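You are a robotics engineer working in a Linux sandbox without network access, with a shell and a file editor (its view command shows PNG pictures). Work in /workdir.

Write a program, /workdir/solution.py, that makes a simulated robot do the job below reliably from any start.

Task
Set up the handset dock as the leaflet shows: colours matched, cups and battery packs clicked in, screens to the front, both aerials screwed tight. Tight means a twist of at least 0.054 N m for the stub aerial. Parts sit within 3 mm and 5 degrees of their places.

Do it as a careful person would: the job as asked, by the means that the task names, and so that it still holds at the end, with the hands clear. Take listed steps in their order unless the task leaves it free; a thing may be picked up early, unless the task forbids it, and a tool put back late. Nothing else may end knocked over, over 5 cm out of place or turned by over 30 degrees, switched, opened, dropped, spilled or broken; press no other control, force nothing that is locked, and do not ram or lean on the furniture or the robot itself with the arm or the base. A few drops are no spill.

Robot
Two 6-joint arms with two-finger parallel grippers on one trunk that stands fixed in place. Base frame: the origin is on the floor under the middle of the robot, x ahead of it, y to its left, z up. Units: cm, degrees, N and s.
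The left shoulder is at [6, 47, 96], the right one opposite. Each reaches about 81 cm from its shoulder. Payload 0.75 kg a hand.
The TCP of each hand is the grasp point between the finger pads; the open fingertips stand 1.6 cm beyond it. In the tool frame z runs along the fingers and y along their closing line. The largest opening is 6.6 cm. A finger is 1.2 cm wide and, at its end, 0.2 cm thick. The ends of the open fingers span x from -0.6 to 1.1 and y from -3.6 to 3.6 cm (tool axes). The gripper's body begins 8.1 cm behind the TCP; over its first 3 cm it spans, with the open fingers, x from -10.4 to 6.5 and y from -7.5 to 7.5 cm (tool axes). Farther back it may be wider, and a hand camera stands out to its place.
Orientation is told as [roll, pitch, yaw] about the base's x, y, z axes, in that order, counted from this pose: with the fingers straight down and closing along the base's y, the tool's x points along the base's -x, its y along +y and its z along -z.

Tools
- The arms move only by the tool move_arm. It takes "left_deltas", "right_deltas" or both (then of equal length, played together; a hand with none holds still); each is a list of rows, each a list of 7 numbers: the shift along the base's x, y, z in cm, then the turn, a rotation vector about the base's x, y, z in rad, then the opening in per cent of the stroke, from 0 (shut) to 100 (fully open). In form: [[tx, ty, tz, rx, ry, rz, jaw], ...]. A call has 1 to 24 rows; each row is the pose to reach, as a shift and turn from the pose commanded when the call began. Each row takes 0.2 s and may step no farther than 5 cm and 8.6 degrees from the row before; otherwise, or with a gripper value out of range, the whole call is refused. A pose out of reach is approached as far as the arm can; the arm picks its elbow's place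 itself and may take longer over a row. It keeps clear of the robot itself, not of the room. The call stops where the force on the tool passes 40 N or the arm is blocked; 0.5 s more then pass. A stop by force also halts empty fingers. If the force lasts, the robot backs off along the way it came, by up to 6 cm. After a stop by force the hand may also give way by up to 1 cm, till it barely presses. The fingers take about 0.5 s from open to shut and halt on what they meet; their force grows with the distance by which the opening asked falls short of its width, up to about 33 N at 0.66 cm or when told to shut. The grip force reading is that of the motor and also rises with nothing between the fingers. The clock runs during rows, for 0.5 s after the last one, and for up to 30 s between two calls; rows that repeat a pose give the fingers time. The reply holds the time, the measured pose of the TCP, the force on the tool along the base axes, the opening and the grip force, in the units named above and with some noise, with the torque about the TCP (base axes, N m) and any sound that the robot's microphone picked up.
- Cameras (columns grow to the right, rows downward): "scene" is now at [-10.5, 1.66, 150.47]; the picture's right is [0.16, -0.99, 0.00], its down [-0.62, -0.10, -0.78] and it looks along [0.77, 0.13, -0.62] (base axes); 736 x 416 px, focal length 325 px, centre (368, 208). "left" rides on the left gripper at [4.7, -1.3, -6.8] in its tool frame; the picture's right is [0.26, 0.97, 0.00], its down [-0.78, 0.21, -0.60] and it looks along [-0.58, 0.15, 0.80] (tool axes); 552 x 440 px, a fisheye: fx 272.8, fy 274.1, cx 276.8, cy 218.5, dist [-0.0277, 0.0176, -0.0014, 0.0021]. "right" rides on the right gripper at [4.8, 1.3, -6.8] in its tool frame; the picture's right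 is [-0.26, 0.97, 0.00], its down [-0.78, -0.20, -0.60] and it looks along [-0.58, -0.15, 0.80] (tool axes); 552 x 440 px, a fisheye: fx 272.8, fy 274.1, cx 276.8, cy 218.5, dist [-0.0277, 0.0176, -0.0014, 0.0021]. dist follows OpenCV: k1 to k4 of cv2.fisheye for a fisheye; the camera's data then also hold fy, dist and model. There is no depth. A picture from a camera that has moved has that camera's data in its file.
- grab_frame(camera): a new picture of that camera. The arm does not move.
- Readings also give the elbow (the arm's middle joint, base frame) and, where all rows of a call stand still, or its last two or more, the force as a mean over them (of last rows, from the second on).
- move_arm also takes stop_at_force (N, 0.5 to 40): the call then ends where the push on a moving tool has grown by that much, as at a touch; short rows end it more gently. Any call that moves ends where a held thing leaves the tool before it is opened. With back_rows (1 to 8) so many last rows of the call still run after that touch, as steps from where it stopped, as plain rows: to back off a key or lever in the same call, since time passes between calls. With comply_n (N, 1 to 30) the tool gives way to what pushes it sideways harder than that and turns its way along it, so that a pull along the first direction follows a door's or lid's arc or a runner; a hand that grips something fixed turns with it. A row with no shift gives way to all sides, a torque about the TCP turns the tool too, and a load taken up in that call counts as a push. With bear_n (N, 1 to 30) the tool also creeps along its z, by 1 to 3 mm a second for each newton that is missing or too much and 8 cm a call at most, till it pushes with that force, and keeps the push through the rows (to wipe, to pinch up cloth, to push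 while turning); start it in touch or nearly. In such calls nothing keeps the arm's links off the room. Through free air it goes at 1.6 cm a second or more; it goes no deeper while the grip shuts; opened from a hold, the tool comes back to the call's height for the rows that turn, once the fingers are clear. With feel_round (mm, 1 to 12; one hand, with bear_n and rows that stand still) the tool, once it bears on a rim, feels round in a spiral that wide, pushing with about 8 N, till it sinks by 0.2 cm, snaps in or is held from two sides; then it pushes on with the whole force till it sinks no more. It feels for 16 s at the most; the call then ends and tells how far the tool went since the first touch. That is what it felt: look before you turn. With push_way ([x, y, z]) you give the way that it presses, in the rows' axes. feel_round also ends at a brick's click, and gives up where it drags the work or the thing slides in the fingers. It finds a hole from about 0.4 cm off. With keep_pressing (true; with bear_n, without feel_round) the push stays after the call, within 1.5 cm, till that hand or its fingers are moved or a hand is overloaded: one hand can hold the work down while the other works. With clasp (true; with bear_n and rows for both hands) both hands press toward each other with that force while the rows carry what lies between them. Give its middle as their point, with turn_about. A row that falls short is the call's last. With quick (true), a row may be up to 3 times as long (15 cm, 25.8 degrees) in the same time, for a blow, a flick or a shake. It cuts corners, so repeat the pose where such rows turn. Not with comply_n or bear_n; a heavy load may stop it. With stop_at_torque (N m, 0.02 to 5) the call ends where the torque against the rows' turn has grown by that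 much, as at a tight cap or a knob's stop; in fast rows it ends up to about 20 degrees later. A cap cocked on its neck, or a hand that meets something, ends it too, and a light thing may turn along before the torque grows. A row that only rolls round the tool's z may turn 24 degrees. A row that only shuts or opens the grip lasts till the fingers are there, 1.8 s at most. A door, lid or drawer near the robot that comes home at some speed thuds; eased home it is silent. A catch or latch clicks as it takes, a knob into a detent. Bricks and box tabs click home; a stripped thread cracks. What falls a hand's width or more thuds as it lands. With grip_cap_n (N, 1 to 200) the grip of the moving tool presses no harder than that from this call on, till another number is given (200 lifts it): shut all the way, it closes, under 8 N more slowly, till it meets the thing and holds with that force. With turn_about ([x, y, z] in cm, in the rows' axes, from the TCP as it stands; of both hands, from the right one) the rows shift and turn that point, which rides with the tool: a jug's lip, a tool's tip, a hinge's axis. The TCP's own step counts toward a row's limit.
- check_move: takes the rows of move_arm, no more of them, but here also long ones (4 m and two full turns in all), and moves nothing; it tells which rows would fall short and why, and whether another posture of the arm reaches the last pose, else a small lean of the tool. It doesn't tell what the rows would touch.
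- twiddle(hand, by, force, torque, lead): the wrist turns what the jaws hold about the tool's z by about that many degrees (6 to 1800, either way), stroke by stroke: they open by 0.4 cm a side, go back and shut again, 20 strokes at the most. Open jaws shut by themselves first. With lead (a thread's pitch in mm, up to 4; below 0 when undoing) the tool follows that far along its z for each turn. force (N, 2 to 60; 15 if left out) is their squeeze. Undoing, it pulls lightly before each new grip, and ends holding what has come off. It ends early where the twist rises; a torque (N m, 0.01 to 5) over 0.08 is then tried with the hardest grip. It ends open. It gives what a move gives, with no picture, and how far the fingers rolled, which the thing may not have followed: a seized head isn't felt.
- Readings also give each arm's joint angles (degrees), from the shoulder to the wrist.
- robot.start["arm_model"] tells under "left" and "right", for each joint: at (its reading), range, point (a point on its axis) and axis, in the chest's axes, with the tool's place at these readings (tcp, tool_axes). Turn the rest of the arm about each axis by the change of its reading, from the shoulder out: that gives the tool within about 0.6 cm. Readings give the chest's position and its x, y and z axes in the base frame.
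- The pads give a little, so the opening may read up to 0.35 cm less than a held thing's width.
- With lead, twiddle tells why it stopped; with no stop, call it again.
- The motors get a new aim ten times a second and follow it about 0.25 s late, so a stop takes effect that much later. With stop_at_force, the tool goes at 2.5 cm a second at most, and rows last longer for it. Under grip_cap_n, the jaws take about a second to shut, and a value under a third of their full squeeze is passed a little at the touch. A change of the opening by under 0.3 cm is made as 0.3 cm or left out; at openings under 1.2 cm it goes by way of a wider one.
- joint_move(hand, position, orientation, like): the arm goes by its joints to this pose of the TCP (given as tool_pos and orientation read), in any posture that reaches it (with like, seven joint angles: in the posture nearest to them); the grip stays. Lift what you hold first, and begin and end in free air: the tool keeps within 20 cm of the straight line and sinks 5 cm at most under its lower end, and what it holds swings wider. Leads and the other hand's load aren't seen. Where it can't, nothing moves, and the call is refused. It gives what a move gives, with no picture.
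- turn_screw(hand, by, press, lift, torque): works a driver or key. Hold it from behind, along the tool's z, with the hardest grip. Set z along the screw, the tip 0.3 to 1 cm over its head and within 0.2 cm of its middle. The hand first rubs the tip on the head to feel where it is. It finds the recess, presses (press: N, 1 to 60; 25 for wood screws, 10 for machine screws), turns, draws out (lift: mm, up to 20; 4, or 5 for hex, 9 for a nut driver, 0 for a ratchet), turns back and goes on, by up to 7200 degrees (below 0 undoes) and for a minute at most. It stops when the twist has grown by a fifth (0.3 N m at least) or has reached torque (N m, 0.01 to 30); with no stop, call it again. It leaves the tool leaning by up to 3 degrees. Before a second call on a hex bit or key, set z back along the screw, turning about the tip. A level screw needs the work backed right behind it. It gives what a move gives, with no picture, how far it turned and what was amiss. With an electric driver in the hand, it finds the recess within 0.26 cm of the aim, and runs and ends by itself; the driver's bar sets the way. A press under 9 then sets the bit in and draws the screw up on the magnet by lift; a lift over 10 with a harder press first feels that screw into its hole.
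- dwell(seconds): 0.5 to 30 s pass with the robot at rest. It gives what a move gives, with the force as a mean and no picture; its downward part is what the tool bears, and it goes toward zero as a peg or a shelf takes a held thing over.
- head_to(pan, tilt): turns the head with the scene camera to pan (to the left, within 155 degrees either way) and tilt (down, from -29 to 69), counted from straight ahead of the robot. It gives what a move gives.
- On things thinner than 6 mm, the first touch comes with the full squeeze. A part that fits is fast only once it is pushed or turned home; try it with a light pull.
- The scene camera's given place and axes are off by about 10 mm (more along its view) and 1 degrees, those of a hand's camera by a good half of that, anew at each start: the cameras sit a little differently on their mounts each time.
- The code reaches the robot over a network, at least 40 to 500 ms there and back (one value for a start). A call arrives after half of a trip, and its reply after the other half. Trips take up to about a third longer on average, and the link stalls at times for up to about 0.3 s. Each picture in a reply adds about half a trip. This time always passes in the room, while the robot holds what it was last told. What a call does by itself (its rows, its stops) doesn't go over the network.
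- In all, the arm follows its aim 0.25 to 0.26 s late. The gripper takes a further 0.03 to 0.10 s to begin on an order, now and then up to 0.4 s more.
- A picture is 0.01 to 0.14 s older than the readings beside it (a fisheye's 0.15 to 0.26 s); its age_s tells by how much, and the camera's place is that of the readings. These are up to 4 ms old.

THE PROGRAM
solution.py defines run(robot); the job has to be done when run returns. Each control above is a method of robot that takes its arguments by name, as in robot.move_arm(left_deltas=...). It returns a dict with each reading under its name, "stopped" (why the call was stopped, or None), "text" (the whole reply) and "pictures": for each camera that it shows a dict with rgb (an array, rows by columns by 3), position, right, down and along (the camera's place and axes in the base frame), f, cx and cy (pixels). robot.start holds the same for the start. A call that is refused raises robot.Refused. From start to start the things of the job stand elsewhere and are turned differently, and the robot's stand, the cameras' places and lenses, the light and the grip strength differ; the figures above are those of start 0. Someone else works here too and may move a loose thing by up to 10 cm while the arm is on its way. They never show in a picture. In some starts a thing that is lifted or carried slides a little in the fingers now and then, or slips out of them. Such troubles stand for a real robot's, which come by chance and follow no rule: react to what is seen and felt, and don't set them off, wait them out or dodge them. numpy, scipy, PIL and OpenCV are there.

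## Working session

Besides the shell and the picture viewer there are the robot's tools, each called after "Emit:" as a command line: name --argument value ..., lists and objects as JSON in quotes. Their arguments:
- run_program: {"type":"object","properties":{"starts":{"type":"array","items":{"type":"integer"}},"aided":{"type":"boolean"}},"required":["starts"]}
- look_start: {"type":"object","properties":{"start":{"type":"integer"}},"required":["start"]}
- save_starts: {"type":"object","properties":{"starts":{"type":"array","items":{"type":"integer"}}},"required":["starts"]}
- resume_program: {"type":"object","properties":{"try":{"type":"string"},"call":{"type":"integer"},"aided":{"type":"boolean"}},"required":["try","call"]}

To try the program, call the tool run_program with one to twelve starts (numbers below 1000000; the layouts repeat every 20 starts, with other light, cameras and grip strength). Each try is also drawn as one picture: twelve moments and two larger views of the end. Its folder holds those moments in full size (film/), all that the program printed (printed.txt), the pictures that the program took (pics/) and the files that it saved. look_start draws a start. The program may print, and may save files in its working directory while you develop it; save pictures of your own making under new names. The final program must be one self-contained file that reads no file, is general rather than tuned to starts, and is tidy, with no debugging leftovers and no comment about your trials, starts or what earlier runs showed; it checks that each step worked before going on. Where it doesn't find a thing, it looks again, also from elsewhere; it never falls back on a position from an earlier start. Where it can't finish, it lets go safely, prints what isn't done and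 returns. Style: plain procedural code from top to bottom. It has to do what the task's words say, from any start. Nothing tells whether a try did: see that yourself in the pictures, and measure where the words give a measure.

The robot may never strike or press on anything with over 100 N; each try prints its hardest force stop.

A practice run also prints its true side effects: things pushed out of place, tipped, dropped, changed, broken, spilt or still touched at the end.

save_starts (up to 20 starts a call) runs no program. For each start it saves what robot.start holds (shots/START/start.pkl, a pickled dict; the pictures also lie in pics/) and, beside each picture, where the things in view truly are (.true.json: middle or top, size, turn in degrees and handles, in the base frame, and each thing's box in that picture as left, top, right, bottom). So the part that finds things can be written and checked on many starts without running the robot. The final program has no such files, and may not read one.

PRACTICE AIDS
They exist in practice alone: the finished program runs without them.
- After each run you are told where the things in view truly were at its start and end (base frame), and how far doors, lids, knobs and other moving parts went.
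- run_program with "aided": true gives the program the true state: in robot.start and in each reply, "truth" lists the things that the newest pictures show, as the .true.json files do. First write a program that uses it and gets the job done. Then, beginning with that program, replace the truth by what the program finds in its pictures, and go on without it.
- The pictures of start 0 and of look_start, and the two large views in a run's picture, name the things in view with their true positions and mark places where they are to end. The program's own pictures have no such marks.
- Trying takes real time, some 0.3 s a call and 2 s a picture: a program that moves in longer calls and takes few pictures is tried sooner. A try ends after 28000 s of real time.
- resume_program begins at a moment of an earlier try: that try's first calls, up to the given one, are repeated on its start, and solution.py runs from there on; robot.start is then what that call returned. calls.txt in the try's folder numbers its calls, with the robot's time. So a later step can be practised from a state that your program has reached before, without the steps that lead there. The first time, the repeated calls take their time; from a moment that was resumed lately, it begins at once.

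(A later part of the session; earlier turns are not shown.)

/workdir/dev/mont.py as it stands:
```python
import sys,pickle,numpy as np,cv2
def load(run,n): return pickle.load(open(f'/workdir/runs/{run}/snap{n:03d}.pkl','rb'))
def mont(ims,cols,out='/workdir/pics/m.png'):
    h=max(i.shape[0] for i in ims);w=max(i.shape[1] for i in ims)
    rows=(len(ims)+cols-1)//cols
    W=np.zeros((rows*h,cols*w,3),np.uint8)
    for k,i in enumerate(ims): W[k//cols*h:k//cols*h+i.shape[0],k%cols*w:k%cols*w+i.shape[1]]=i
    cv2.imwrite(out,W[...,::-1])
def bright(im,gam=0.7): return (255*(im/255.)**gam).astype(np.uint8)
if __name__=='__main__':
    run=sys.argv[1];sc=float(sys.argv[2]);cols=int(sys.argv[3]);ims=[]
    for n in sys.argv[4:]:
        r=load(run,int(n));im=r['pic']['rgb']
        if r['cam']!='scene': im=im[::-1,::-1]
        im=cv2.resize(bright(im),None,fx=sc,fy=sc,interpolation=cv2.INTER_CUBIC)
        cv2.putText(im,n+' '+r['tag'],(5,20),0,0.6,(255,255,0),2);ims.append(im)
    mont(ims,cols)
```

```bash
cd /workdir; cat src/d_motion.py
```

```text
# ---------------------------------------------------------------- room to move

# Space off the board that is left to the leaflet, to whatever lies at the sides, and to the robot's stand.
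KEEP_OUT = [box(22, 60, -30, 40, -5, 30, None), box(-24, 60, 47, 80, -5, 5, None),
            box(-24, 60, -80, -47, -5, 7, None), box(-70, -24, -80, 80, -5, 10, None)]


def fill(low, high, radius):
    """Spheres (x, y, z, radius) that fill a box."""
    low, high = np.add(low, radius), np.subtract(high, radius)
    counts = np.ceil(np.maximum(high - low, 0) / (1.5 * radius) - 0.01).astype(int) + 1
    centres = grid(*[np.linspace(a, b, n) if n > 1 else [(a + b) / 2] for a, b, n in zip(low, high, counts)])
    return np.c_[centres, np.full(len(centres), radius)]


def hand_spheres():
    """Spheres in tool axes; the last column tells to which side each goes when the fingers open."""
    finger = []
    for z in (1.4, 0.9, 0.3, -0.4, -1.2, -2.2, -3.4, -4.8, -6.6):
        half, inner, outer = (np.interp(-z, -FINGER[:, 0], FINGER[:, k]) for k in (1, 2, 3))
        finger.append(fill([PAD[0] - half, inner, z], [PAD[0] + half, outer, z], (outer - inner) / 2))
    finger = np.vstack(finger)
    body = np.vstack([fill([-2.4, -7.7, -11.1], [2.8, 7.7, -8.0], 1.55), fill([-10.6, -2.4, -13], [-5.6, 2.4, -8.4], 1.4),
                      fill([3.6, -2.2, -9.4], [6.7, 2.2, -6.3], 1.2), fill([-6, -2, -14], [4, 2, -10], 2),
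                      fill([-3.2, -3.2, -23], [3.2, 3.2, -10], 3.2)])
    return np.vstack([np.c_[spheres, np.full(len(spheres), side)]
                      for spheres, side in ((finger, 1), (finger * [1, -1, 1, 1], -1), (body, 0))])


HAND_SPHERES = hand_spheres()
HAND_SLOP = 0.1 * norm(HAND_SPHERES[:, :3] - 1.5 * Z)     # farther from the fingertips, more room is wanted


def other_hand(hand):
    return HANDS[hand == "left"]


def load_of(hand):
    return [thing for thing in parts() if rides_on(thing, hand)]


def hand_at(poses, gaps):
    """The centres of the hand's spheres at these tool poses and openings."""
    return apply(poses, HAND_SPHERES[:, :3] + np.multiply.outer(np.multiply.outer(gaps, HAND_SPHERES[:, 4] / 2), Y))


def arm_spheres(hand, joints, gap):
    """Centres and radii of spheres over hand and forearm, for each row of joint angles."""
    base = ARM[hand]["base"]
    elbow, wrist, pose = links(joints + ARM[hand]["offset"])
    forearm = apply(base, wrist[:, None] + np.linspace(0.1, 1, 7)[:, None] * (elbow - wrist)[:, None])
    return np.concatenate([hand_at(base @ pose, gap), forearm], 1), np.r_[HAND_SPHERES[:, 3], [3.5] * 7]


def blocks_of(things):
    """The things as boxes: the pose of the middle and half the size."""
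    blocks = []
    for thing in things:
        pose = where(thing)
        if thing["name"] == "dock":
            blocks.append((pose @ shift(0, 0, DOCK_TOP / 2), thing["half"] * [1, 1, 0] + DOCK_TOP / 2 * Z))
            blocks += [(pose @ shift(x, y, DOCK_TOP), np.array([0.5, 0.5, STUD_HEIGHT])) for x, y in STUDS.values()]
        else:
            blocks.append((pose @ shift(*thing["middle"]), thing["half"]))
    return blocks


def room(centres, radii, wanted, blocks):
    """For each row of spheres, the smallest gap to the blocks as a share of the gap wanted; 1 at most."""
    least = np.ones(len(centres))
    lowest, highest = (centres - (radii + wanted)[:, None]).min(1), (centres + (radii + wanted)[:, None]).max(1)
    for pose, half in blocks:
        reach = np.abs(pose[:3, :3]) @ half
        near = np.flatnonzero(((lowest < pose[:3, 3] + reach) & (highest > pose[:3, 3] - reach)).all(1) & (least > -1))
        outside = np.abs((centres[near] - pose[:3, 3]) @ pose[:3, :3]) - half
        gaps = norm(np.maximum(outside, 0)) + np.minimum(outside.max(2), 0) - radii
        least[near] = np.minimum(least[near], (gaps / wanted).min(1))
    return least


def hand_room(poses, gaps, things):
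    """The room that the hand has among the things when it works at these poses."""
    centres, body = hand_at(poses, gaps), HAND_SPHERES[:, 4] == 0
    keep_out = [(shift(*(low + high) / 2), (high - low) / 2) for _, low, high, _ in KEEP_OUT]
    return np.minimum(room(centres, HAND_SPHERES[:, 3], 0.3 + HAND_SLOP, blocks_of(things)),
                      room(centres[:, body], HAND_SPHERES[body, 3], HAND_SLOP[body], keep_out))


def travel_room(hand, joints, gap):
    """The room that the arm and its load have when they pass through these joint angles."""
    load, other = load_of(hand), other_hand(hand)
    centres, radii = arm_spheres(hand, joints, gap)
    wanted = 1.5 + np.r_[HAND_SLOP, [2] * 7]
    for thing in load:
        spheres = fill(thing["middle"] - thing["half"], thing["middle"] + thing["half"], min(thing["half"].min(), 0.9))
        carried = apply(tool(hand, joints) @ inv(tool(hand)) @ where(thing), spheres[:, :3])
        centres, radii, wanted = np.concatenate([centres, carried], 1), np.r_[radii, spheres[:, 3]], np.r_[wanted, [2] * len(spheres)]
    blocks = blocks_of(thing for thing in placed() if not rides_on(thing, hand))
    blocks += [(shift(*(low + high) / 2), (high - low) / 2) for _, low, high, _ in KEEP_OUT]
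    if LINK["unknown"] > 0:
        blocks.append((shift(0, 0, 0), np.array([40, 70, LINK["unknown"]])))
    others, sizes = arm_spheres(other, sensed(other)[None], opening(other))
    blocks += [(shift(*point), np.full(3, size + 1)) for point, size in zip(others[0, ::2], sizes[::2]) if size > 1]
    return room(centres, radii, wanted, blocks)


# ---------------------------------------------------------------- moving

def call(tool_name, **arguments):
    reply = getattr(LINK["robot"], tool_name)(**arguments)
    LINK["reading"] = reply
    LINK["clicks"] += any(word in line for line in reply["text"].splitlines() if "heard" in line for word in ("snap", "click"))
    dev_call(tool_name, arguments, reply)  # DEV
    return reply


def dense(path, step=3.5):
    """The path of joint angles with enough points put between for the tool to make only small steps."""
    points = [path[:1]]
    for start, end in zip(path, path[1:]):
        poses = links(np.linspace(start, end, 9))[2]
        length = norm(np.diff(poses[:, :3, 3], axis=0)).max() / step
        swing = Rotation.from_matrix(poses[1:, :3, :3] @ np.swapaxes(poses[:-1, :3, :3], 1, 2)).magnitude().max() / 0.125
        points.append(np.linspace(start, end, 2 + int(8 * max(length, swing)))[1:])
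    return np.vstack(points)


def send(hand, path, rest=0, **options):
    """Commands the joints along the path. Tells whether the robot went through with it."""
    arm = ARM[hand]
    path = np.array([arm["aim"], *path] + [path[-1]] * rest)
    path[1:, 2], path[1:, 4] = np.maximum(path[1:, 2], np.radians(17)), np.maximum(path[1:, 4], np.radians(10))
    path = dense(path)[1:]
    for piece in np.array_split(path, (len(path) + 23) // 24):
        start = links(arm["aim"])[2]
        rows = [[*between(start, pose).tolist(), 100 * arm["jaw"] / WIDEST] for pose in links(piece)[2]]
        reply = call("move_arm", **{hand + "_deltas": rows}, **options)
        arm["aim"] = piece[-1]
        if reply["stopped"] or "out of reach" in reply["text"]:
            arm["aim"], arm["astray"] = sensed(hand), True
            return False
    return True


def set_aim(hand, joints):
    """Goes to these joint angles by an absolute command, after which the robot's aim is known for sure."""
    pose = SHOULDER[hand] @ links(joints)[2]
    angles = Rotation.from_matrix(pose[:3, :3] @ STRAIGHT_DOWN).as_euler("xyz", degrees=True)
    like = np.insert(np.degrees(joints * JOINT_SIGNS[hand]), 2, 0)
    try:
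        reply = call("joint_move", hand=hand, position=pose[:3, 3].tolist(), orientation=angles.tolist(), like=like.tolist())
    except LINK["robot"].Refused:
        return
    ARM[hand].update(aim=sensed(hand) if reply["stopped"] else joints, astray=bool(reply["stopped"]))


def grip(hand, width, **options):
    ARM[hand]["jaw"] = float(np.clip(width, 0, WIDEST))
    return send(hand, [ARM[hand]["aim"]], 1, **options)


def route(hand, goal, gap):
    """Joint angles to pass on the way to the goal: the arm rises by its shoulder as far as it must."""
    start = sensed(hand)
    needed = min(0.95, 0.85 * travel_room(hand, np.array([start, goal]), gap).min())
    rises = grid(*[[0, 0.06, 0.13, 0.22, 0.35, 0.5]] * 2)
    best = -np.inf, None
    for first, second in rises[np.argsort(norm(rises))]:
        path = np.array([start - first * np.eye(6)[1], goal - second * np.eye(6)[1], goal])
        least = travel_room(hand, dense(np.vstack([start, path]), 1.5), gap).min()
        if least > best[0]:
            best = least, path
        if least >= needed:
            break
    return best[1]


def travel(hand, goal, jaw=None):
    """Goes through free air to these joint angles. Tells whether it got there."""
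    arm = ARM[hand]
    if not np.isfinite(goal).all():
        return False
    if arm["astray"]:
        set_aim(hand, sensed(hand) + arm["bias"] - 0.02 * np.eye(6)[1])
    if jaw is not None:
        arm["jaw"] = jaw
    path = route(hand, goal, max(arm["jaw"], opening(hand)))
    path[-1] += PLAY * np.sign(goal - path[-2] if norm(goal - path[-2]) else goal - sensed(hand)) / 2
    distinct = [k for k in range(3) if k == 2 or norm(path[k] - path[k + 1]) > 0.02]
    return send(hand, path[distinct] + arm["bias"], 1)


def park(hand):
    if np.abs(sensed(hand) - PARKED).max() > 0.1:
        travel(hand, PARKED)


def give_for(hand, force, point):
    """How far beyond their place the joints must be aimed for the tool to push with this force at this point."""
    joints = sensed(hand)
    poses = tool(hand, np.vstack([joints, joints + 1e-5 * np.eye(6)]))
    places = apply(poses, apply(inv(poses[0]), point)) / 100
    return (places[1:] - places[0]) / 1e-5 @ force / STIFFNESS


def nudge(hand, target, push=None, point=None, step=1.0, rest=0):
    """One straight move to the target that allows for the play in the joints; in touch, with a push (N) at a point."""
    arm, start, here = ARM[hand], sensed(hand), tool(hand)
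    way = between(here, target)
    count = 1 + int(max(norm(way[:3]) / step, norm(way[3:]) / (0.08 * step)))
    path = joints_for(hand, moved(here, np.outer(np.arange(1, count + 1) / count, way), here[:3, 3])) - start
    path = path[np.isfinite(path).all(1)]
    if not len(path):
        return False
    if push is not None:
        path += give_for(hand, np.asarray(push, float), target[:3, 3] if point is None else point)
    side = np.sign(path[-1]) * (np.abs(path[-1]) > CLOSE_ENOUGH)
    went = send(hand, start + path * np.abs(side) + arm["bias"] + PLAY * side, rest)
    if went and push is None:
        travelled, lag = sensed(hand) - start, arm["aim"] - sensed(hand)
        bias = np.clip(arm["bias"], lag - PLAY, lag + PLAY)
        bias = np.where(np.abs(travelled) > 1.2 * CLOSE_ENOUGH, 0.6 * bias + 0.4 * (lag - PLAY * np.sign(travelled)),
                        bias + 0.3 * side * np.minimum(np.abs(path[-1]), 0.002))
        arm["bias"] = np.clip(bias, arm["bias"] - 0.012, arm["bias"] + 0.012)
    return went


def settle(hand, target, within, tries, point=PAD, upright=0.5):
    """Nudges till a point of the tool is within so many cm of its target; errors in height count by `upright`."""
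    for attempt in range(tries + 1):
        error = between(tool(hand), target, point)
        if norm(error[:3] * [1, 1, upright]) < within and norm(error[3:]) < 0.008 + 0.05 * within:
            return True
        if attempt == tries or not nudge(hand, target):
            return False


def lifted(pose, height):
    return frame(place=np.multiply.outer(height, Z)) @ pose


def descend(hand, target, within=0.12):
    """Comes straight down on the target from above it. Tells whether nothing was in the way."""
    height = tool(hand)[2, 3] - target[2, 3]
    settle(hand, lifted(target, height), 2 * within, 3, upright=0.2)
    for stop in np.linspace(height, 0.3, 2 + int(height / 2.2))[1:]:
        if not nudge(hand, lifted(target, stop)):
            return False
        if tool(hand)[2, 3] - target[2, 3] > stop + 0.9:
            bias = ARM[hand]["bias"]
            nudge(hand, lifted(target, stop))
            if tool(hand)[2, 3] - target[2, 3] > stop + 0.9:
                ARM[hand]["bias"] = bias
                return False
        settle(hand, lifted(target, stop), 2.5 * within, 2, upright=0)
    return True


def rise(hand, height):
    """Goes straight up, or as far as the arm reaches."""
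    target = lifted(tool(hand), height)
    nudge(hand, lifted(tool(hand), min(height, 1.5)), step=0.5)
    return nudge(hand, target, step=1.5, rest=1)


# ---------------------------------------------------------------- looking about

def viewpoints(hand, point, nearest, farthest, count=900):
    """Joint angles from which the hand's camera has a clear view of the point, with their costs and the camera's places."""
    lean = np.c_[RANDOM.normal(0, 0.5, (count, 2)), np.zeros(count)]
    axes = rot(lean) @ turn(Z, RANDOM.uniform(0, 360, count))[:, :3, :3] @ STRAIGHT_DOWN
    eye, distance = ARM[hand]["mount"][:3, 3], RANDOM.uniform(nearest, farthest, count)
    poses = frame(axes, point) @ frame(place=-eye - np.outer(distance, unit(np.array([-0.33, -0.04 * eye[1], 1]))))
    joints, eyes = joints_for(hand, poses), apply(poses, eye)
    cost = strain(joints)
    keep = np.flatnonzero(np.isfinite(cost) & (eyes[:, 2] - point[2] > 0.3 * distance))
    keep = keep[travel_room(hand, joints[keep], WIDEST) >= 1]
    scene = [(thing, pose) for thing, pose in present_scene() if (np.abs(apply(inv(pose), point) - thing["middle"]) > thing["half"] + 0.3).any()]
    keep = keep[cast(scene, point, unit(eyes[keep] - point))["depth"] > distance[keep]]
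    return joints[keep], cost[keep], eyes[keep]


def look_at(point, hands=HANDS, distances=(15, 24), unlike=(), steep=1):
    """A picture of the point by whichever of the hands can best take it, from another side than these pictures."""
    choices = []
    for hand in hands:
        joints, cost, eyes = viewpoints(hand, point, *distances)
        cost = cost + 0.25 * np.abs(joints - sensed(hand)).max(1) + 0.04 * norm(eyes - point) - steep * unit(eyes - point)[:, 2]
        for picture in unlike:
            cost += 4 * np.maximum(unit(eyes - point) @ unit(picture["pose"][:3, 3] - point) - 0.5, 0)
        if len(cost):
            choices.append((cost.min(), hand, joints[cost.argmin()]))
    if not choices:
        return []
    _, hand, joints = min(choices, key=lambda choice: choice[0])
    if not load_of(other_hand(hand)):
        park(other_hand(hand))
    travel(hand, joints, WIDEST)
    return [look(hand)]


def find_dock():
    """The dock's pose in the robot's base frame, or None."""
    tilts = [(0, 52), (0, 42), (20, 50), (-20, 50), (0, 62)]
    for pan, tilt in tilts:
        call("head_to", pan=pan, tilt=tilt)
        picture = grab("scene")

        def score(poses):
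            return dock_likeness(picture, inv(picture["pose"]) @ poses)
        guesses = grid(np.arange(24, 76, 1.5), np.arange(-30, 31, 2.0), [70, 75, 80], [-24, -12, 0, 12, 24])
        poses = frame(place=guesses[:, :3]) @ turn(Z, guesses[:, 3])
        scores = np.concatenate([score(some) for some in np.array_split(poses, 10)])
        pose, merit = climb(score, poses[np.argsort(-scores)[:8]], [1, 1, 2, 0, 0, 0.08], np.zeros(3))
        picture["pose"] = inv(pose) @ picture["pose"]
        camera = fit([picture], [(THINGS["dock"], FIXED)], 2, leeway([2, 2, 3], [0.3, 0.3, 4]))[0]
        dev_note("dock", merit, pose[:3, 3], THINGS["dock"]["support"], (given_pose(picture) @ inv(camera))[:3, 3])  # DEV
        if merit > 0.6 and THINGS["dock"]["support"] > 0.4:
            return given_pose(picture) @ inv(camera)
    return None


def solve_arm(hand, shots, base):
    """Fits the arm's base, its joints' offsets and its camera's mount to where the camera was seen to be."""
    joints, cameras = (np.array(column) for column in zip(*shots))
    spread = np.r_[2, 2, 2, 0.015, 0.015, 0.04, 0.03, 0.03, 0.03, 0.06, 0.06, 0.06, 0.4, 0.4, 0.6, 0.007, 0.007, 0.007]

    def model(values):
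        values = values * spread
        return dict(base=moved(base, values[:6], np.zeros(3)), offset=values[6:12],
                    mount=MOUNT[hand] @ frame(rot(values[15:]), values[12:15]))

    def misfit(values):
        arm = model(values)
        error = arm["base"] @ links(joints + arm["offset"])[2] @ arm["mount"] @ inv(cameras)
        return np.r_[np.c_[error[:, :3, 3] / 0.06, Rotation.from_matrix(error[:, :3, :3]).as_rotvec() / 0.004].ravel(), values]
    values = least_squares(misfit, np.zeros(18)).x
    values = least_squares(misfit, values, loss="soft_l1").x
    ARM[hand].update(model(values))
    dev_note("arm", hand, len(shots), "rms", np.sqrt((misfit(values)[:-18].reshape(-1, 6) ** 2).mean(0)), values * spread)  # DEV
    return np.abs(misfit(values)[:-18]).reshape(-1, 6).max(1)


def calibrate(hand):
    """Views the dock from many postures. Returns the pictures, or None if the arm could not be pinned down."""
    dock, base, shots, pictures, tried = THINGS["dock"], ARM[hand]["base"], [], [], [PARKED]
    side = 1 if hand == "left" else -1
    for attempt in range(22):
        point = np.array([0, side * RANDOM.uniform(-3, 12), DOCK_TOP + 1.5])
        joints, cost, eyes = viewpoints(hand, point, 22, 32)
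        if not len(joints):
            continue
        novelty = norm((joints[:, None] - tried) * [3, 1.5, 1.5, 1, 1.5, 0.6]).min(1) * min(attempt / 2, 1)
        cost += 0.5 * np.abs(joints - sensed(hand)).max(1) - 2 * novelty - 3 * np.minimum(unit(eyes - point)[:, 2], 0.8)
        tried.append(joints[cost.argmin()])
        travel(hand, tried[-1], WIDEST)
        picture = look(hand)
        if len(shots) < 5:
            spread, wrist = np.array([1.5, 1.5, 1.5, 0.07, 0.07, 0.07]), apply(picture["pose"], -8 * Z)
            guesses = moved(picture["pose"], RANDOM.normal(size=(3000, 6)) * spread, wrist)
            picture["pose"], _ = climb(lambda poses: dock_likeness(picture, inv(poses)), guesses, spread / 2, 25 * Z, 7)
        camera = fit([picture], [(dock, FIXED)], 10, leeway(2, 4))[0]
        dev_note("view", np.degrees(picture["joints"]), dock["support"], dock["shown"])  # DEV
        if dock["support"] > 0.55 and dock["shown"] > 200:
            shots.append((picture["joints"], camera))
            pictures.append(picture)
            misfits = solve_arm(hand, shots, base)
            if len(shots) > 5 and misfits.max() > 6:
                del shots[misfits.argmax()], pictures[misfits.argmax()]
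                misfits = solve_arm(hand, shots, base)
            if len(shots) >= 10 and misfits.max() <= 6:
                for picture, (_, camera) in zip(pictures, shots):
                    picture["pose"] = camera
                return pictures
    return None
```

```bash
cd /workdir; cat src/e_a_plan.py src/e_b_handle.py src/e_c_job.py src/dev.py; cat dev/mk.sh
```

```text
# ---------------------------------------------------------------- planning grasps

# For each kind: closing axis, width, the point between the pads, how far the fingertips reach past it, and a cost.
GRIPS = dict(
    handset=[(Y, 5.2, (0, 0, z), 0.7, 0.06 * abs(z - 6.5)) for z in (3, 5, 7, 9, 11)],
    cup=[(X, 3.8, (0, y, 1.8), 0.7, 0.3 * abs(y)) for y in (-1.5, 0, 1.5)] + [(X, 3.8, (0, 0, 2.1), 0.1, 0.7)]
    + [(Z, 4.2, (0, y, 2.1), 0.5, 0.7) for y in (-2.85, 2.85)] + [(Y, 6.2, (0, 0, 2.1), 0.6, 1.5)],
    pack=[(Y, 4.2, (1.55, 0, z), 0.65, 0.3 * abs(z)) for z in (-1.5, 0, 1.5)]
    + [(Y, 4.2, (1.15, 0, z), 0.15, 1.0) for z in (-1.5, 1.5)],
    stylus=[(Y, 0.98, (0, 0, 9.0), 0.7, 0.1), (Y, 0.74, (0, 0, 6.8), 0.7, 0), (Y, 0.74, (0, 0, 6), 0.1, 0.7)],
    aerial=[(Y, 1.08, (0, 0, z), 0.7, 0.04 * abs(z - 6)) for z in (7.6, 6)] + [(Y, 1.08, (0, 0, 5.5), 0.2, 0.7)])


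def grasps_of(thing):
    """Tool poses in the thing's axes, with the widths, the openings to come with, and the costs."""
    poses, widths, costs = [], [], []
    for closing, width, point, past, cost in GRIPS[thing["kind"]]:
        for side in (closing, -closing):
            along = np.roll(closing, 1)
            axes = turn(closing, np.arange(0, 360, 15)) @ frame(np.c_[np.cross(side, along), side, along])
            poses += list(shift(*point) @ axes @ shift(-PAD[0], 0, past - FINGER[0, 0]))
            widths, costs = widths + [width] * len(axes), costs + [cost] * len(axes)
    poses, widths = np.array(poses), np.array(widths)
    jaws = np.minimum(widths + 2.4, WIDEST)
    own = hand_room(where(thing) @ poses, jaws, [other for other in placed() if other is thing or rides_on(other, thing["name"])])
    keep = own > 0.25
    return dict(pose=poses[keep], width=widths[keep], jaw=jaws[keep], cost=(costs + (1 - own) ** 2)[keep])


def spins_of(thing):
    """The turns that leave the thing looking the same."""
    return turn(Z, np.arange(0, 360, 15 if thing["is_rod"][0] else 360))


def hover_height(thing, poses, tools):
    """How far above these tool poses the fingertips, and the thing in them, are clear of what they work on."""
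    top = apply(poses, corners(thing))[..., 2].max(-1)
    return np.maximum(top - apply(tools, FINGER[0, 0] * Z)[..., 2] + 1.5, 4.5)


def rate(hand, thing, tools, jaws, heights):
    """What it costs the hand to work on the thing at these tool poses and come from so far above them."""
    cost = np.full(len(tools), np.inf)
    index = np.flatnonzero(tools[:, 2, 2] < 0.2)
    cost[index] = strain(joints_for(hand, tools[index])) + 0.15 * (1 + tools[index, 2, 2])
    index = np.flatnonzero(np.isfinite(cost))
    cost[index] += 0.3 * strain(joints_for(hand, lifted(tools[index], heights[index])), 26)
    index = np.flatnonzero(np.isfinite(cost))
    others = [other for other in placed() if other is not thing and not rides_on(other, thing["name"])]
    for some in np.array_split(index, 1 + len(index) // 3000):
        space = hand_room(tools[some], jaws[some], others)
        cost[some] += np.where(space > 0.2, 2 * (1 - space) ** 2, np.inf)
    return cost


def rate_grasps(hand, thing, poses, grasps):
    """For each pose of the thing and each grasp, the least cost, and the pose spun so as to have it."""
    spun = poses[:, None, None] @ spins_of(thing)[:, None]
    tools = spun @ grasps["pose"]
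    shape = tools.shape[:3]
    cost = rate(hand, thing, tools.reshape(-1, 4, 4), np.broadcast_to(grasps["jaw"], shape).ravel(),
                hover_height(thing, spun, tools).ravel()).reshape(shape)
    return cost.min(1), spun[np.arange(len(poses))[:, None], cost.argmin(1), 0]


def free_stations(thing):
    """Poses in which the thing could be set down on the board for a new grasp, and their costs."""
    spheres = fill(thing["middle"] - thing["half"], thing["middle"] + thing["half"], min(thing["half"].min(), 1.3))
    blocks = blocks_of(other for other in placed()
                       if other["kind"] != "ground" and other is not thing and not rides_on(other, thing["name"]))
    poses, costs = [], []
    for up, cost in RESTS[thing["kind"]]:
        if cost is not None:
            yaws = [0] if thing["is_rod"][0] and up is Z else np.arange(0, 360, 30)
            some = resting(thing, up, grid([-12.5, 0], np.arange(-36, 37, 6.0), yaws))
            keep = (ground_height(apply(some, corners(thing)) * 1.02) == 0).all(1)
            keep &= room(apply(some, spheres[:, :3]), spheres[:, 3], np.full(len(spheres), 2.2), blocks) >= 1
            poses += list(some[keep])
            costs += [cost] * keep.sum()
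    return np.array(poses).reshape(-1, 4, 4), np.array(costs)


def plan(thing, goal):
    """The first move on the cheapest way to bring the thing to the goal, setting it down for new grasps if need be.

    Returns the hand, the grasp, the poses to take it from and to, and whether that is the goal; None if there is no way.
    """
    grasps = grasps_of(thing)
    poses, rest_costs = np.array([where(thing), goal]), np.zeros(2)
    for with_stations in (False, True):
        if with_stations:
            poses, rest_costs = (np.concatenate(pair) for pair in zip((poses, rest_costs), free_stations(thing)))
        costs, spun = (np.stack(column, 1) for column in zip(*[rate_grasps(hand, thing, poses, grasps) for hand in HANDS]))
        costs = costs + grasps["cost"] / 2
        costs[0] += thing.get("shunned", 0)
        costs[1] = 1.5 * costs[1] + 0.8 * grasps["cost"] + 0.4 * (1 + (goal @ grasps["pose"])[:, 2, 2])
        to_go = np.full(len(poses), np.inf)
        to_go[1] = 0
        for _ in range(3 * with_stations):
            onward = (costs + to_go[:, None, None]).min(0)
            to_go[2:] = (costs[2:] + onward).min((1, 2)) + 1.5 + rest_costs[2:]
        total = costs[0] + costs + (to_go + 0.01 * norm(poses[:, :3, 3] - poses[0, :3, 3]))[:, None, None]
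        if total.min() < 2:
            break
    if not np.isfinite(total.min()):
        return None
    stop, side, k = np.unravel_index(total.argmin(), total.shape)
    grasp = {key: value[k] for key, value in grasps.items()}
    dev_note("plan", thing["name"], HANDS[side], "total", total.min(), "pick", costs[0, side, k], "place", costs[stop, side, k], "to", apply(poses[stop], thing["middle"]), poses[stop][2, :3], "grasp", apply(grasp["pose"], PAD), "dir", (spun[0, side, k] @ grasp["pose"])[:3, 2], (spun[stop, side, k] @ grasp["pose"])[:3, 2], np.degrees(joints_for(HANDS[side], spun[stop, side, k] @ grasp["pose"])).round())  # DEV
    return HANDS[side], grasp, spun[0, side, k], spun[stop, side, k], stop == 1


# ---------------------------------------------------------------- handling parts

def confirm(thing, pictures, blur=8):
    """Fits a loose thing to new pictures; where it isn't as expected, searches them. Tells whether it was seen."""
    before = centre(thing)
    fit(pictures, [(thing, rest_leeway(thing, where(thing)))], blur)
    if is_confirmed(thing) and colour_match(pictures, thing) > 0.5:
        return True
    return search(thing, pictures, before[:2] - 12, before[:2] + 12)


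def find(thing, near):
    """Looks for a thing from several sides, first near this place and then all over the table."""
    pictures = []
    for _ in range(3):
        pictures += look_at(near * [1, 1, 0] + 2 * Z, HANDS, (24, 34), pictures)
        if len(pictures) > 1 and search(thing, pictures, near[:2] - 14, near[:2] + 14):
            return True
    for _ in range(2):
        for x, y in grid([-12, 6], [-36, -18, 0, 18, 36]):
            pictures += look_at(np.array([x, y, 2.0]), HANDS, (26, 36), pictures[-1:])
        if search(thing, pictures) or search(thing, pictures, (-23, -55), (30, 55)):
            return True
    return False


def holds(hand, thing):
    return thing["on"] == hand and opening(hand) > min(0.8 * thing["half"].min(), 0.3)


def in_fingers(hand):
    """The leeway of a thing in the fingers: it can slide and turn between the pads, but hardly across them."""
    return leeway([0.25, 0.08, 0.25], [1.5, 4, 1.5], tool(hand)[:3, :3])


def inspect(hand, thing, beside=()):
    """Sees how the thing lies in the fingers, and where these others lie. Tells whether it is still held."""
    if not holds(hand, thing):
        return False
    picture, before = look(hand), thing["at"]
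    others = [(other, leeway([0.25, 0.25, 0.02], [0.1, 0.1, 1.5])) for other in beside]
    fit([picture], [(thing, in_fingers(hand))] + others, 8)
    if not is_confirmed(thing):
        thing["at"], images = before, [evidence(picture, thing)]
        axes, pad = tool(hand), apply(tool(hand), PAD)
        steps = RANDOM.normal(size=(600, 6)) * [0.8, 0, 0.8, 0, 0.35, 0]
        poses = moved(where(thing), np.c_[steps[:, :3] @ axes[:3, :3].T, steps[:, 3:] @ axes[:3, :3].T], pad)
        scores = silhouette_score(thing, [picture], images, poses)
        best = 0, before
        for pose in poses[np.argsort(-scores)[:4]]:
            set_pose(thing, pose)
            fit([picture], [(thing, in_fingers(hand) / 4)], 14)
            best = max(best, (thing["support"], thing["at"]), key=lambda pair: pair[0])
        thing["support"], thing["at"] = best
    return is_confirmed(thing)


def pick(hand, thing, grasp):
    """Takes the thing with this grasp and lifts it. Tells whether the hand then holds it."""
    planned = where(thing) @ grasp["pose"]
    height = hover_height(thing, where(thing), planned)
    park(other_hand(hand))
    if not travel(hand, joints_for(hand, lifted(planned, height)), grasp["jaw"]):
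        return False
    for stage in ("over", "at"):
        if not confirm(thing, [look(hand)]):
            break
        targets = where(thing) @ spins_of(thing) @ grasp["pose"]
        target = min(targets, key=lambda pose: norm(between(planned, pose)[3:]))
        error = between(planned, target, PAD)
        if norm(error[:3]) > (1.0 if stage == "over" else 0.5) or norm(error[3:]) > 0.2:
            break
        planned = target
        if stage == "over" and not descend(hand, lifted(target, 0.1), 0.2):
            break
        if stage == "at":
            settle(hand, target, 0.13, 5, upright=0.7)
            grip(hand, 0, grip_cap_n=200)
            if abs(opening(hand) + 0.1 - grasp["width"]) > 0.35:
                grip(hand, grasp["jaw"])
                break
            attach(thing, hand, target @ inv(grasp["pose"]))
            error = between(target, tool(hand), PAD)
            across = tool(hand)[:3, 1]
            error = np.r_[across * (error[:3] @ across), error[3:] - across * (error[3:] @ across)]
            set_pose(thing, moved(where(thing), error, apply(target, PAD)))
            rise(hand, height)
            return True
    rise(hand, planned[2, 3] + height - tool(hand)[2, 3])
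    return False


def carry(hand, thing, pose, beside=()):
    """Brings the held thing over this pose. Tells whether it got there with it."""
    target = pose @ inv(thing["at"])
    height = hover_height(thing, pose, target)
    for share in (1, 0.85, 0.7):
        joints = joints_for(hand, lifted(target, share * height))
        if np.isfinite(strain(joints, 20)):
            return travel(hand, joints) and inspect(hand, thing, beside)
    return False


def let_go(hand, thing, jaw, onto=None):
    """Eases the hand, opens it and draws it up."""
    nudge(hand, tool(hand), push=np.zeros(3))
    height = hover_height(thing, where(thing), tool(hand))
    attach(thing, onto)
    grip(hand, jaw)
    rise(hand, height)


def put_down(hand, thing, pose, jaw):
    """Sets the held thing, which hangs over this pose, down in it."""
    target = pose @ inv(thing["at"])
    foot = apply(inv(target), apply(pose, thing["middle"]) * [1, 1, 0])
    descend(hand, lifted(target, 0.3), 0.25)
    settle(hand, lifted(target, 0.4), 0.2, 3, foot)
    for depth in (0, 0.15, 0.4, 0.7):
        before = tool(hand)[2, 3]
        nudge(hand, lifted(target, -depth), push=np.zeros(3))
        dev_part("down", hand, thing, pose)  # DEV
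        if tool(hand)[2, 3] < target[2, 3] - 0.1 or (depth > 0 and tool(hand)[2, 3] > max(before - 0.03, 0) and tool(hand)[2, 3] < target[2, 3] + 0.3):
            break
    let_go(hand, thing, jaw)
    set_pose(thing, moved(pose, np.r_[(centre(thing) - apply(pose, thing["middle"])) * [1, 1, 0], 0, 0, 0], np.zeros(3)))


def lose(hand, thing):
    """Gives up on the thing being in the hand, and looks for it."""
    near = centre(thing)
    thing.update(on=None, at=None)
    grip(hand, WIDEST)
    return find(thing, near)


def fetch(thing, goal_of, beside):
    """Brings a loose thing over its goal. Returns the hand that holds it there and the opening to let go with, or None."""
    for _ in range(12):
        if not is_placed(thing) and not find(thing, thing["last_seen"]):
            return None
        thing["last_seen"] = centre(thing)
        move = plan(thing, goal_of())
        if move is None:
            return None
        hand, grasp, start, stop, is_goal = move
        set_pose(thing, start)
        if not pick(hand, thing, grasp):
            continue
        if not carry(hand, thing, stop, beside if is_goal else ()):
            dev_note("LOST", thing["name"], opening(hand))  # DEV
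            lose(hand, thing)
        elif is_goal:
            return hand, grasp["jaw"], stop
        else:
            put_down(hand, thing, stop, grasp["jaw"])
            confirm(thing, [look(hand)])
    return None


# ---------------------------------------------------------------- the job

def wake(robot):
    LINK.update(robot=robot, reading=robot.start, clicks=0, unknown=13)
    add_kit()
    for hand in HANDS:
        ARM[hand] = dict(base=SHOULDER[hand], offset=np.zeros(6), mount=MOUNT[hand], aim=sensed(hand), astray=True,
                         bias=np.radians([0, 0.2, -0.7, 0, 0, 0]), jaw=WIDEST)
        ARM[hand]["given_mount"] = inv(tool(hand)) @ given_pose(robot.start["pictures"][hand])


def survey():
    """Finds the dock, calibrates the arms on it and looks for all parts. Tells whether work can begin."""
    for hand in HANDS:
        set_aim(hand, PARKED)
    dock = find_dock()
    if dock is None:
        return False
    for hand in HANDS:
        ARM[hand]["base"] = inv(dock) @ SHOULDER[hand]
    pictures = []
    for hand, side in zip(HANDS, (1, -1)):
        if not calibrate(hand):
            return False
        for x, y in ((-10, 16), (2, 24), (2, 35), (-9, 32)):
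            pictures += look_at(np.array([x, side * y, 2.0]), [hand], (27, 34), pictures[-1:], steep=3)
        park(hand)
    for kind in ("handset", "cup", "stylus", "pack", "aerial"):
        for thing in of_kind(kind):
            thing["last_seen"] = centre(thing) if search(thing, pictures) else np.zeros(3)
            dev_note(thing["name"], thing["last_seen"])  # DEV
    if all(is_placed(thing) for thing in parts()):
        LINK["unknown"] = 0
    return True


def cup_seat(colour):
    return where(THINGS["dock"]) @ shift(0, BAYS[colour], DOCK_TOP - POCKET_DEPTH)


def handset_seat(colour):
    return cup_seat(colour) @ shift(0, 0, CUP_FLOOR)


def pack_seat(handset, proud=0.0):
    return where(handset) @ shift(0.42 + proud, 0, 7.2)


def stylus_seat(colour):
    return where(THINGS["dock"]) @ shift(-3.6, BAYS[colour] - 5, DOCK_TOP - 2.0)


def aerial_seat(side):
    return where(THINGS["dock"]) @ shift(*STUDS[side], DOCK_TOP + NUT_HEIGHT)


import pickle as _pk, time as _tm, os as _os
np.set_printoptions(suppress=True, linewidth=220, precision=2)
DEV = dict(n=0, calls=0, fits=0)


def dev_note(*a):
    a = [round(float(x), 2) if isinstance(x, (float, np.floating)) else x for x in a]
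    open('log.txt', 'a').write(f"[{DEV['calls']} {LINK['reading']['t']:.0f}s cpu{_tm.process_time():.0f}] " + ' '.join(map(str, a)) + '\n')


def dev_state():
    return dict(ARM={h: dict(a) for h, a in ARM.items()}, things={n: {k: t[k] for k in t if k not in ('low', 'high', 'outline', 'paint', 'tint', 'is_rod', 'middle', 'half')} for n, t in THINGS.items()},
                link={k: v for k, v in LINK.items() if k not in ('robot', 'reading', 'pattern')}, reading={k: v for k, v in LINK['reading'].items() if k not in ('pictures', 'text', 'truth', 'arm_model')}, calls=DEV['calls'])


def dev_picture(camera, picture):
    DEV['calls'] += 1
    picture['id'] = (DEV['calls'], camera)
    _pk.dump((DEV['calls'], dev_state()), open('states.pkl', 'ab'))


def dev_fit(pictures, movable, poses, steps):
    DEV['fits'] += 1
    _pk.dump(dict(n=DEV['fits'], pics=[(p.get('id'), p['pose']) for p in pictures], names=[t['name'] for t, _ in movable], prior=[w for _, w in movable], poses=poses, steps=steps, state=dev_state()), open('fits.pkl', 'ab'))
    dev_note('    fit', DEV['fits'], [p.get('id', (0,))[0] for p in pictures], *[f"| {t['name']} {t['support']:.2f} {t['shown']:.0f} {s[:3]} {np.degrees(s[3:]).round(1)}" for (t, _), s in zip(movable, steps)],
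             'cam', steps[len(movable), :3], np.degrees(steps[len(movable), 3:]).round(1))


_STD = ('tool_pos', 'orientation', 'contact_force', 'mean force', 'moment', 'finger_gap', 'finger_force', 'joint angles', 'elbow', 'joints allow')


def dev_call(name, arguments, reply):
    DEV['calls'] += 1
    odd = [l for l in reply['text'].split('\n') if l and not any(s in l for s in _STD) and not l.startswith(('t:', 'chest', 'head pan', 'truth', 'stops so far'))]
    if odd or reply['stopped']:
        dev_note('  !!', name, reply['stopped'], odd)
    h = arguments.get('hand') or ('left' if 'left_deltas' in arguments else 'right')
    if 'aim' in ARM.get(h, {}):
        _pk.dump(dict(n=DEV['calls'], h=h, name=name, q=sensed(h), tool=tool(h), bias=ARM[h]['bias'], before=ARM[h]['aim'], rows=arguments.get(h + '_deltas'),
                      F=reply.get(h + '_mean force', reply[h + '_contact_force']), M=reply[h + '_moment'], gap=opening(h), t=reply['t']), open('calls.pkl', 'ab'))


def dev_part(tag, hand, thing, goal, point=(0, 0, 0)):
    e = between(np.eye(4), inv(goal) @ where(thing), point)
    r = LINK['reading']
    dev_note('      ', tag, e[:3], np.degrees(e[3:]).round(1), 'F', np.round(r.get(hand + '_mean force', r[hand + '_contact_force'])), 'M', r[hand + '_moment'], 'gap', opening(hand))


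def dev_restore(path, calls):
    f = open(path, 'rb')
    while True:
        n, s = _pk.load(f)
        if n == calls:
            break
    ARM.update(s['ARM']); LINK.update(s['link']); DEV['calls'] = 0
    for n, t in s['things'].items():
        THINGS[n].update(t)
# usage: mk.sh [job file] ; "final" strips the DEV lines
cd /workdir/src
if [ "$1" = final ]; then cat a_base.py b_shapes.py c_vision.py d_motion.py e_*.py | grep -v '# DEV$' > ../solution.py
else cat a_base.py dev.py b_shapes.py c_vision.py d_motion.py e_*.py $1 > ../solution.py; fi
cd ..; python3 -c "import solution" && wc -l solution.py
```

```bash
cd /workdir; cat dev/off.py dev/ed.py dev/tru.py dev/lg.sh; ls runs keep pics | head -100
```

```text
"""offline access to a run: from off import *; use(run); pic(n)"""
import sys,os,json,pickle,glob,types
sys.path.insert(0,'/workdir');os.makedirs('/tmp/off',exist_ok=True);os.chdir('/tmp/off')
import solution as S
from solution import *
from mont import mont
R={}
def stream(p):
    f=open(p,'rb');out=[]
    while True:
        try: out.append(pickle.load(f))
        except EOFError: return out
def use(run):
    d=glob.glob(f'/workdir/runs/{run}*' if '_' in run else f'/workdir/runs/*_start{run}');d=sorted(d)[-1]
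    R.clear();R.update(d=d,states=dict(stream(d+'/states.pkl')))
    files=sorted((int(os.path.basename(f).split('_')[0]),f) for f in glob.glob(d+'/pics/*.png'));files=[f for f in files if f[0]>0]
    ids=sorted(R['states']);R['files']=dict(zip(ids[::-1],files[::-1]));R['ids']=ids
    THINGS.clear();add_kit();open('log.txt','w')
    for f in('states.pkl','fits.pkl'): open(f,'w')
def setstate(s):
    ARM.update({h:dict(a) for h,a in s['ARM'].items()});LINK.update(s['link']);LINK['reading']=s['reading']
    for n,t in s['things'].items(): THINGS[n].update(t)
def state(n): setstate(R['states'][n])
def pic(n):
    state(n);f=R['files'][n][1];p=json.load(open(f[:-4]+'.json'));cam=f[:-4].split('_')[-1]
    p=p.get('camera',p) if isinstance(p.get('camera'),dict) else p
    p={k:(np.array(v) if isinstance(v,list) else v) for k,v in p.items()};p['rgb']=cv2.imread(f)[...,::-1]
    LINK['robot']=types.SimpleNamespace(grab_frame=lambda camera:{'pictures':{camera:p}})
    DEV['calls']=n-1
    return grab(cam) if cam=='scene' else look(cam)
def show(p,things=None,cam=None,sc=2,mask=True,crop=None):
    im=(255*(p['rgb']/255.)**0.7).astype(np.uint8)
    if mask:
        e=cv2.morphologyEx(p['hidden'],cv2.MORPH_GRADIENT,np.ones((2,2)))>0;im[e]=(0,255,255)
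    im=cv2.resize(im,None,fx=sc,fy=sc,interpolation=cv2.INTER_CUBIC);sc_=present_scene();allp=[]
    for t in things if things is not None else [t for t in placed() if t['kind']!='ground']:
        E=visible_edges(p,p['pose'] if cam is None else cam,sc_,t)
        if not len(E['points']): continue
        o,r,w=edge_response(p,E,3);met=(r*(np.abs(o)<.8)).max(1)>.4;allp.append(E['places'])
        for q,m,ww in zip(E['places'],met,w):
            x,y=np.round((q+.5)*sc-.5).astype(int);im[y:y+1+(sc>2),x:x+1+(sc>2)]=(255,255,255) if m else (255,0,0) if ww>.5 else (255,0,255)
    if crop and allp:
        c=((np.vstack(allp).min(0)+np.vstack(allp).max(0))/2*sc).astype(int);x0=int(np.clip(c[0]-crop//2,0,im.shape[1]-crop));y0=int(np.clip(c[1]-crop//2,0,im.shape[0]-crop));im=im[y0:y0+crop,x0:x0+crop]
    im=im[::-1,::-1].copy() if 'dist' in p else im
    cv2.putText(im,str(p['id']),(5,20),0,0.6,(255,255,0),2);return im
def fitrec(k):
    if 'fits' not in R: R['fits']={f['n']:f for f in stream(R['d']+'/fits.pkl')}
    f=R['fits'][k];ps=[]
    for (i,_),pose in f['pics']: p=pic(i);p['pose']=pose;ps.append(p)
    setstate(f['state']);n=len(f['names']);cams=[moved(p['pose'],s,p['pose'][:3,3]) for p,s in zip(ps,f['steps'][n:])]
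    return f,ps,cams
def showfit(k,sc=2,crop=None,every=False):
    f,ps,cams=fitrec(k);return [show(p,None if every else [THINGS[n] for n in f['names']],c,sc,crop=crop) for p,c in zip(ps,cams)]
if __name__=='__main__':
    use(sys.argv[1]);sc,cols,crop=float(sys.argv[2]),int(sys.argv[3]),int(sys.argv[4]);ims=[]
    for a in sys.argv[5:]: ims+=showfit(int(a[1:]),sc,crop) if a[0]=='f' else [show(pic(int(a)),sc=sc,crop=crop)]
    mont(ims,cols)
def sub(f,a,b):
    f='/workdir/src/'+f;s=open(f).read();assert s.count(a)==1,(f,a,s.count(a));open(f,'w').write(s.replace(a,b))
def redef(f,name,text):
    "replace a whole top-level function"
    import re
    f='/workdir/src/'+f;s=open(f).read();m=re.search(r'^def '+name+r'\(.*?(?=\n\n\n|\n\Z)',s,re.S|re.M);assert m,name
    open(f,'w').write(s[:m.start()]+text.strip('\n')+s[m.end():])
from off import *
def truth_of(start):
    T=[]
    for c in('scene','left','right'):
        for t in json.load(open(f'/workdir/shots/{start%20}/pics/000_{c}.true.json'))['things']:
            if not any(t['centre']==u['centre'] for u in T): T.append(t)
    d=[t for t in T if t['name']=='charging dock'][0]['centre'];out={};k={'pack':0,'aerial':0}
    LIE=frame(np.array([[0,0,1.],[0,-1,0],[1,0,0]]))
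    for t in T:
        kind=t['name'].split()[-1];n=t['name']
        if kind in k: k[kind]+=1;n=f'{kind} {k[kind]}'
        if n not in THINGS: continue
        th=THINGS[n];c=np.array(t['centre'])-[d[0],d[1],75.6]
        if th['is_rod'][0]: c[2]-=.05
        out[n]=shift(*c)@turn(Z,t['yaw']+90)@(LIE if kind in('handset','pack') else np.eye(4))@shift(*-th['middle'])
    return out
def final_pics(start):
    use(str(start));last=R['states'][R['ids'][-1]];ps=[]
    for i in R['ids'][1:-1]:
        R['states'][i]['ARM']=last['ARM'];ps.append(pic(i))
    return ps
def place_truth(start):
    for n,T in truth_of(start).items(): THINGS[n].update(on=None,at=T)
grep -v '^snap' /workdir/runs/$1/log.txt | sed -e "s/'name': //g; s/'foot_top_z'/ft/g" | awk '/servo/&&!/\[.[a-z]/{s=$0;n++;next}{if(n>1){print n"x" s};n=0;print}' | cut -c1-${2:-330}
keep:
ba.py
cal.pkl
cal.py
cams2.pkl
f2.pkl
f2.py

pics:
m.png
m1.png
m2.png

runs:
002_start1
003_start2
004_start2
005_start4
006_start10
006_start30
007_start10
008_start10
009_start10
010_start10
011_start10
012_start30
013_start100
013_start102
013_start107
013_start113
```

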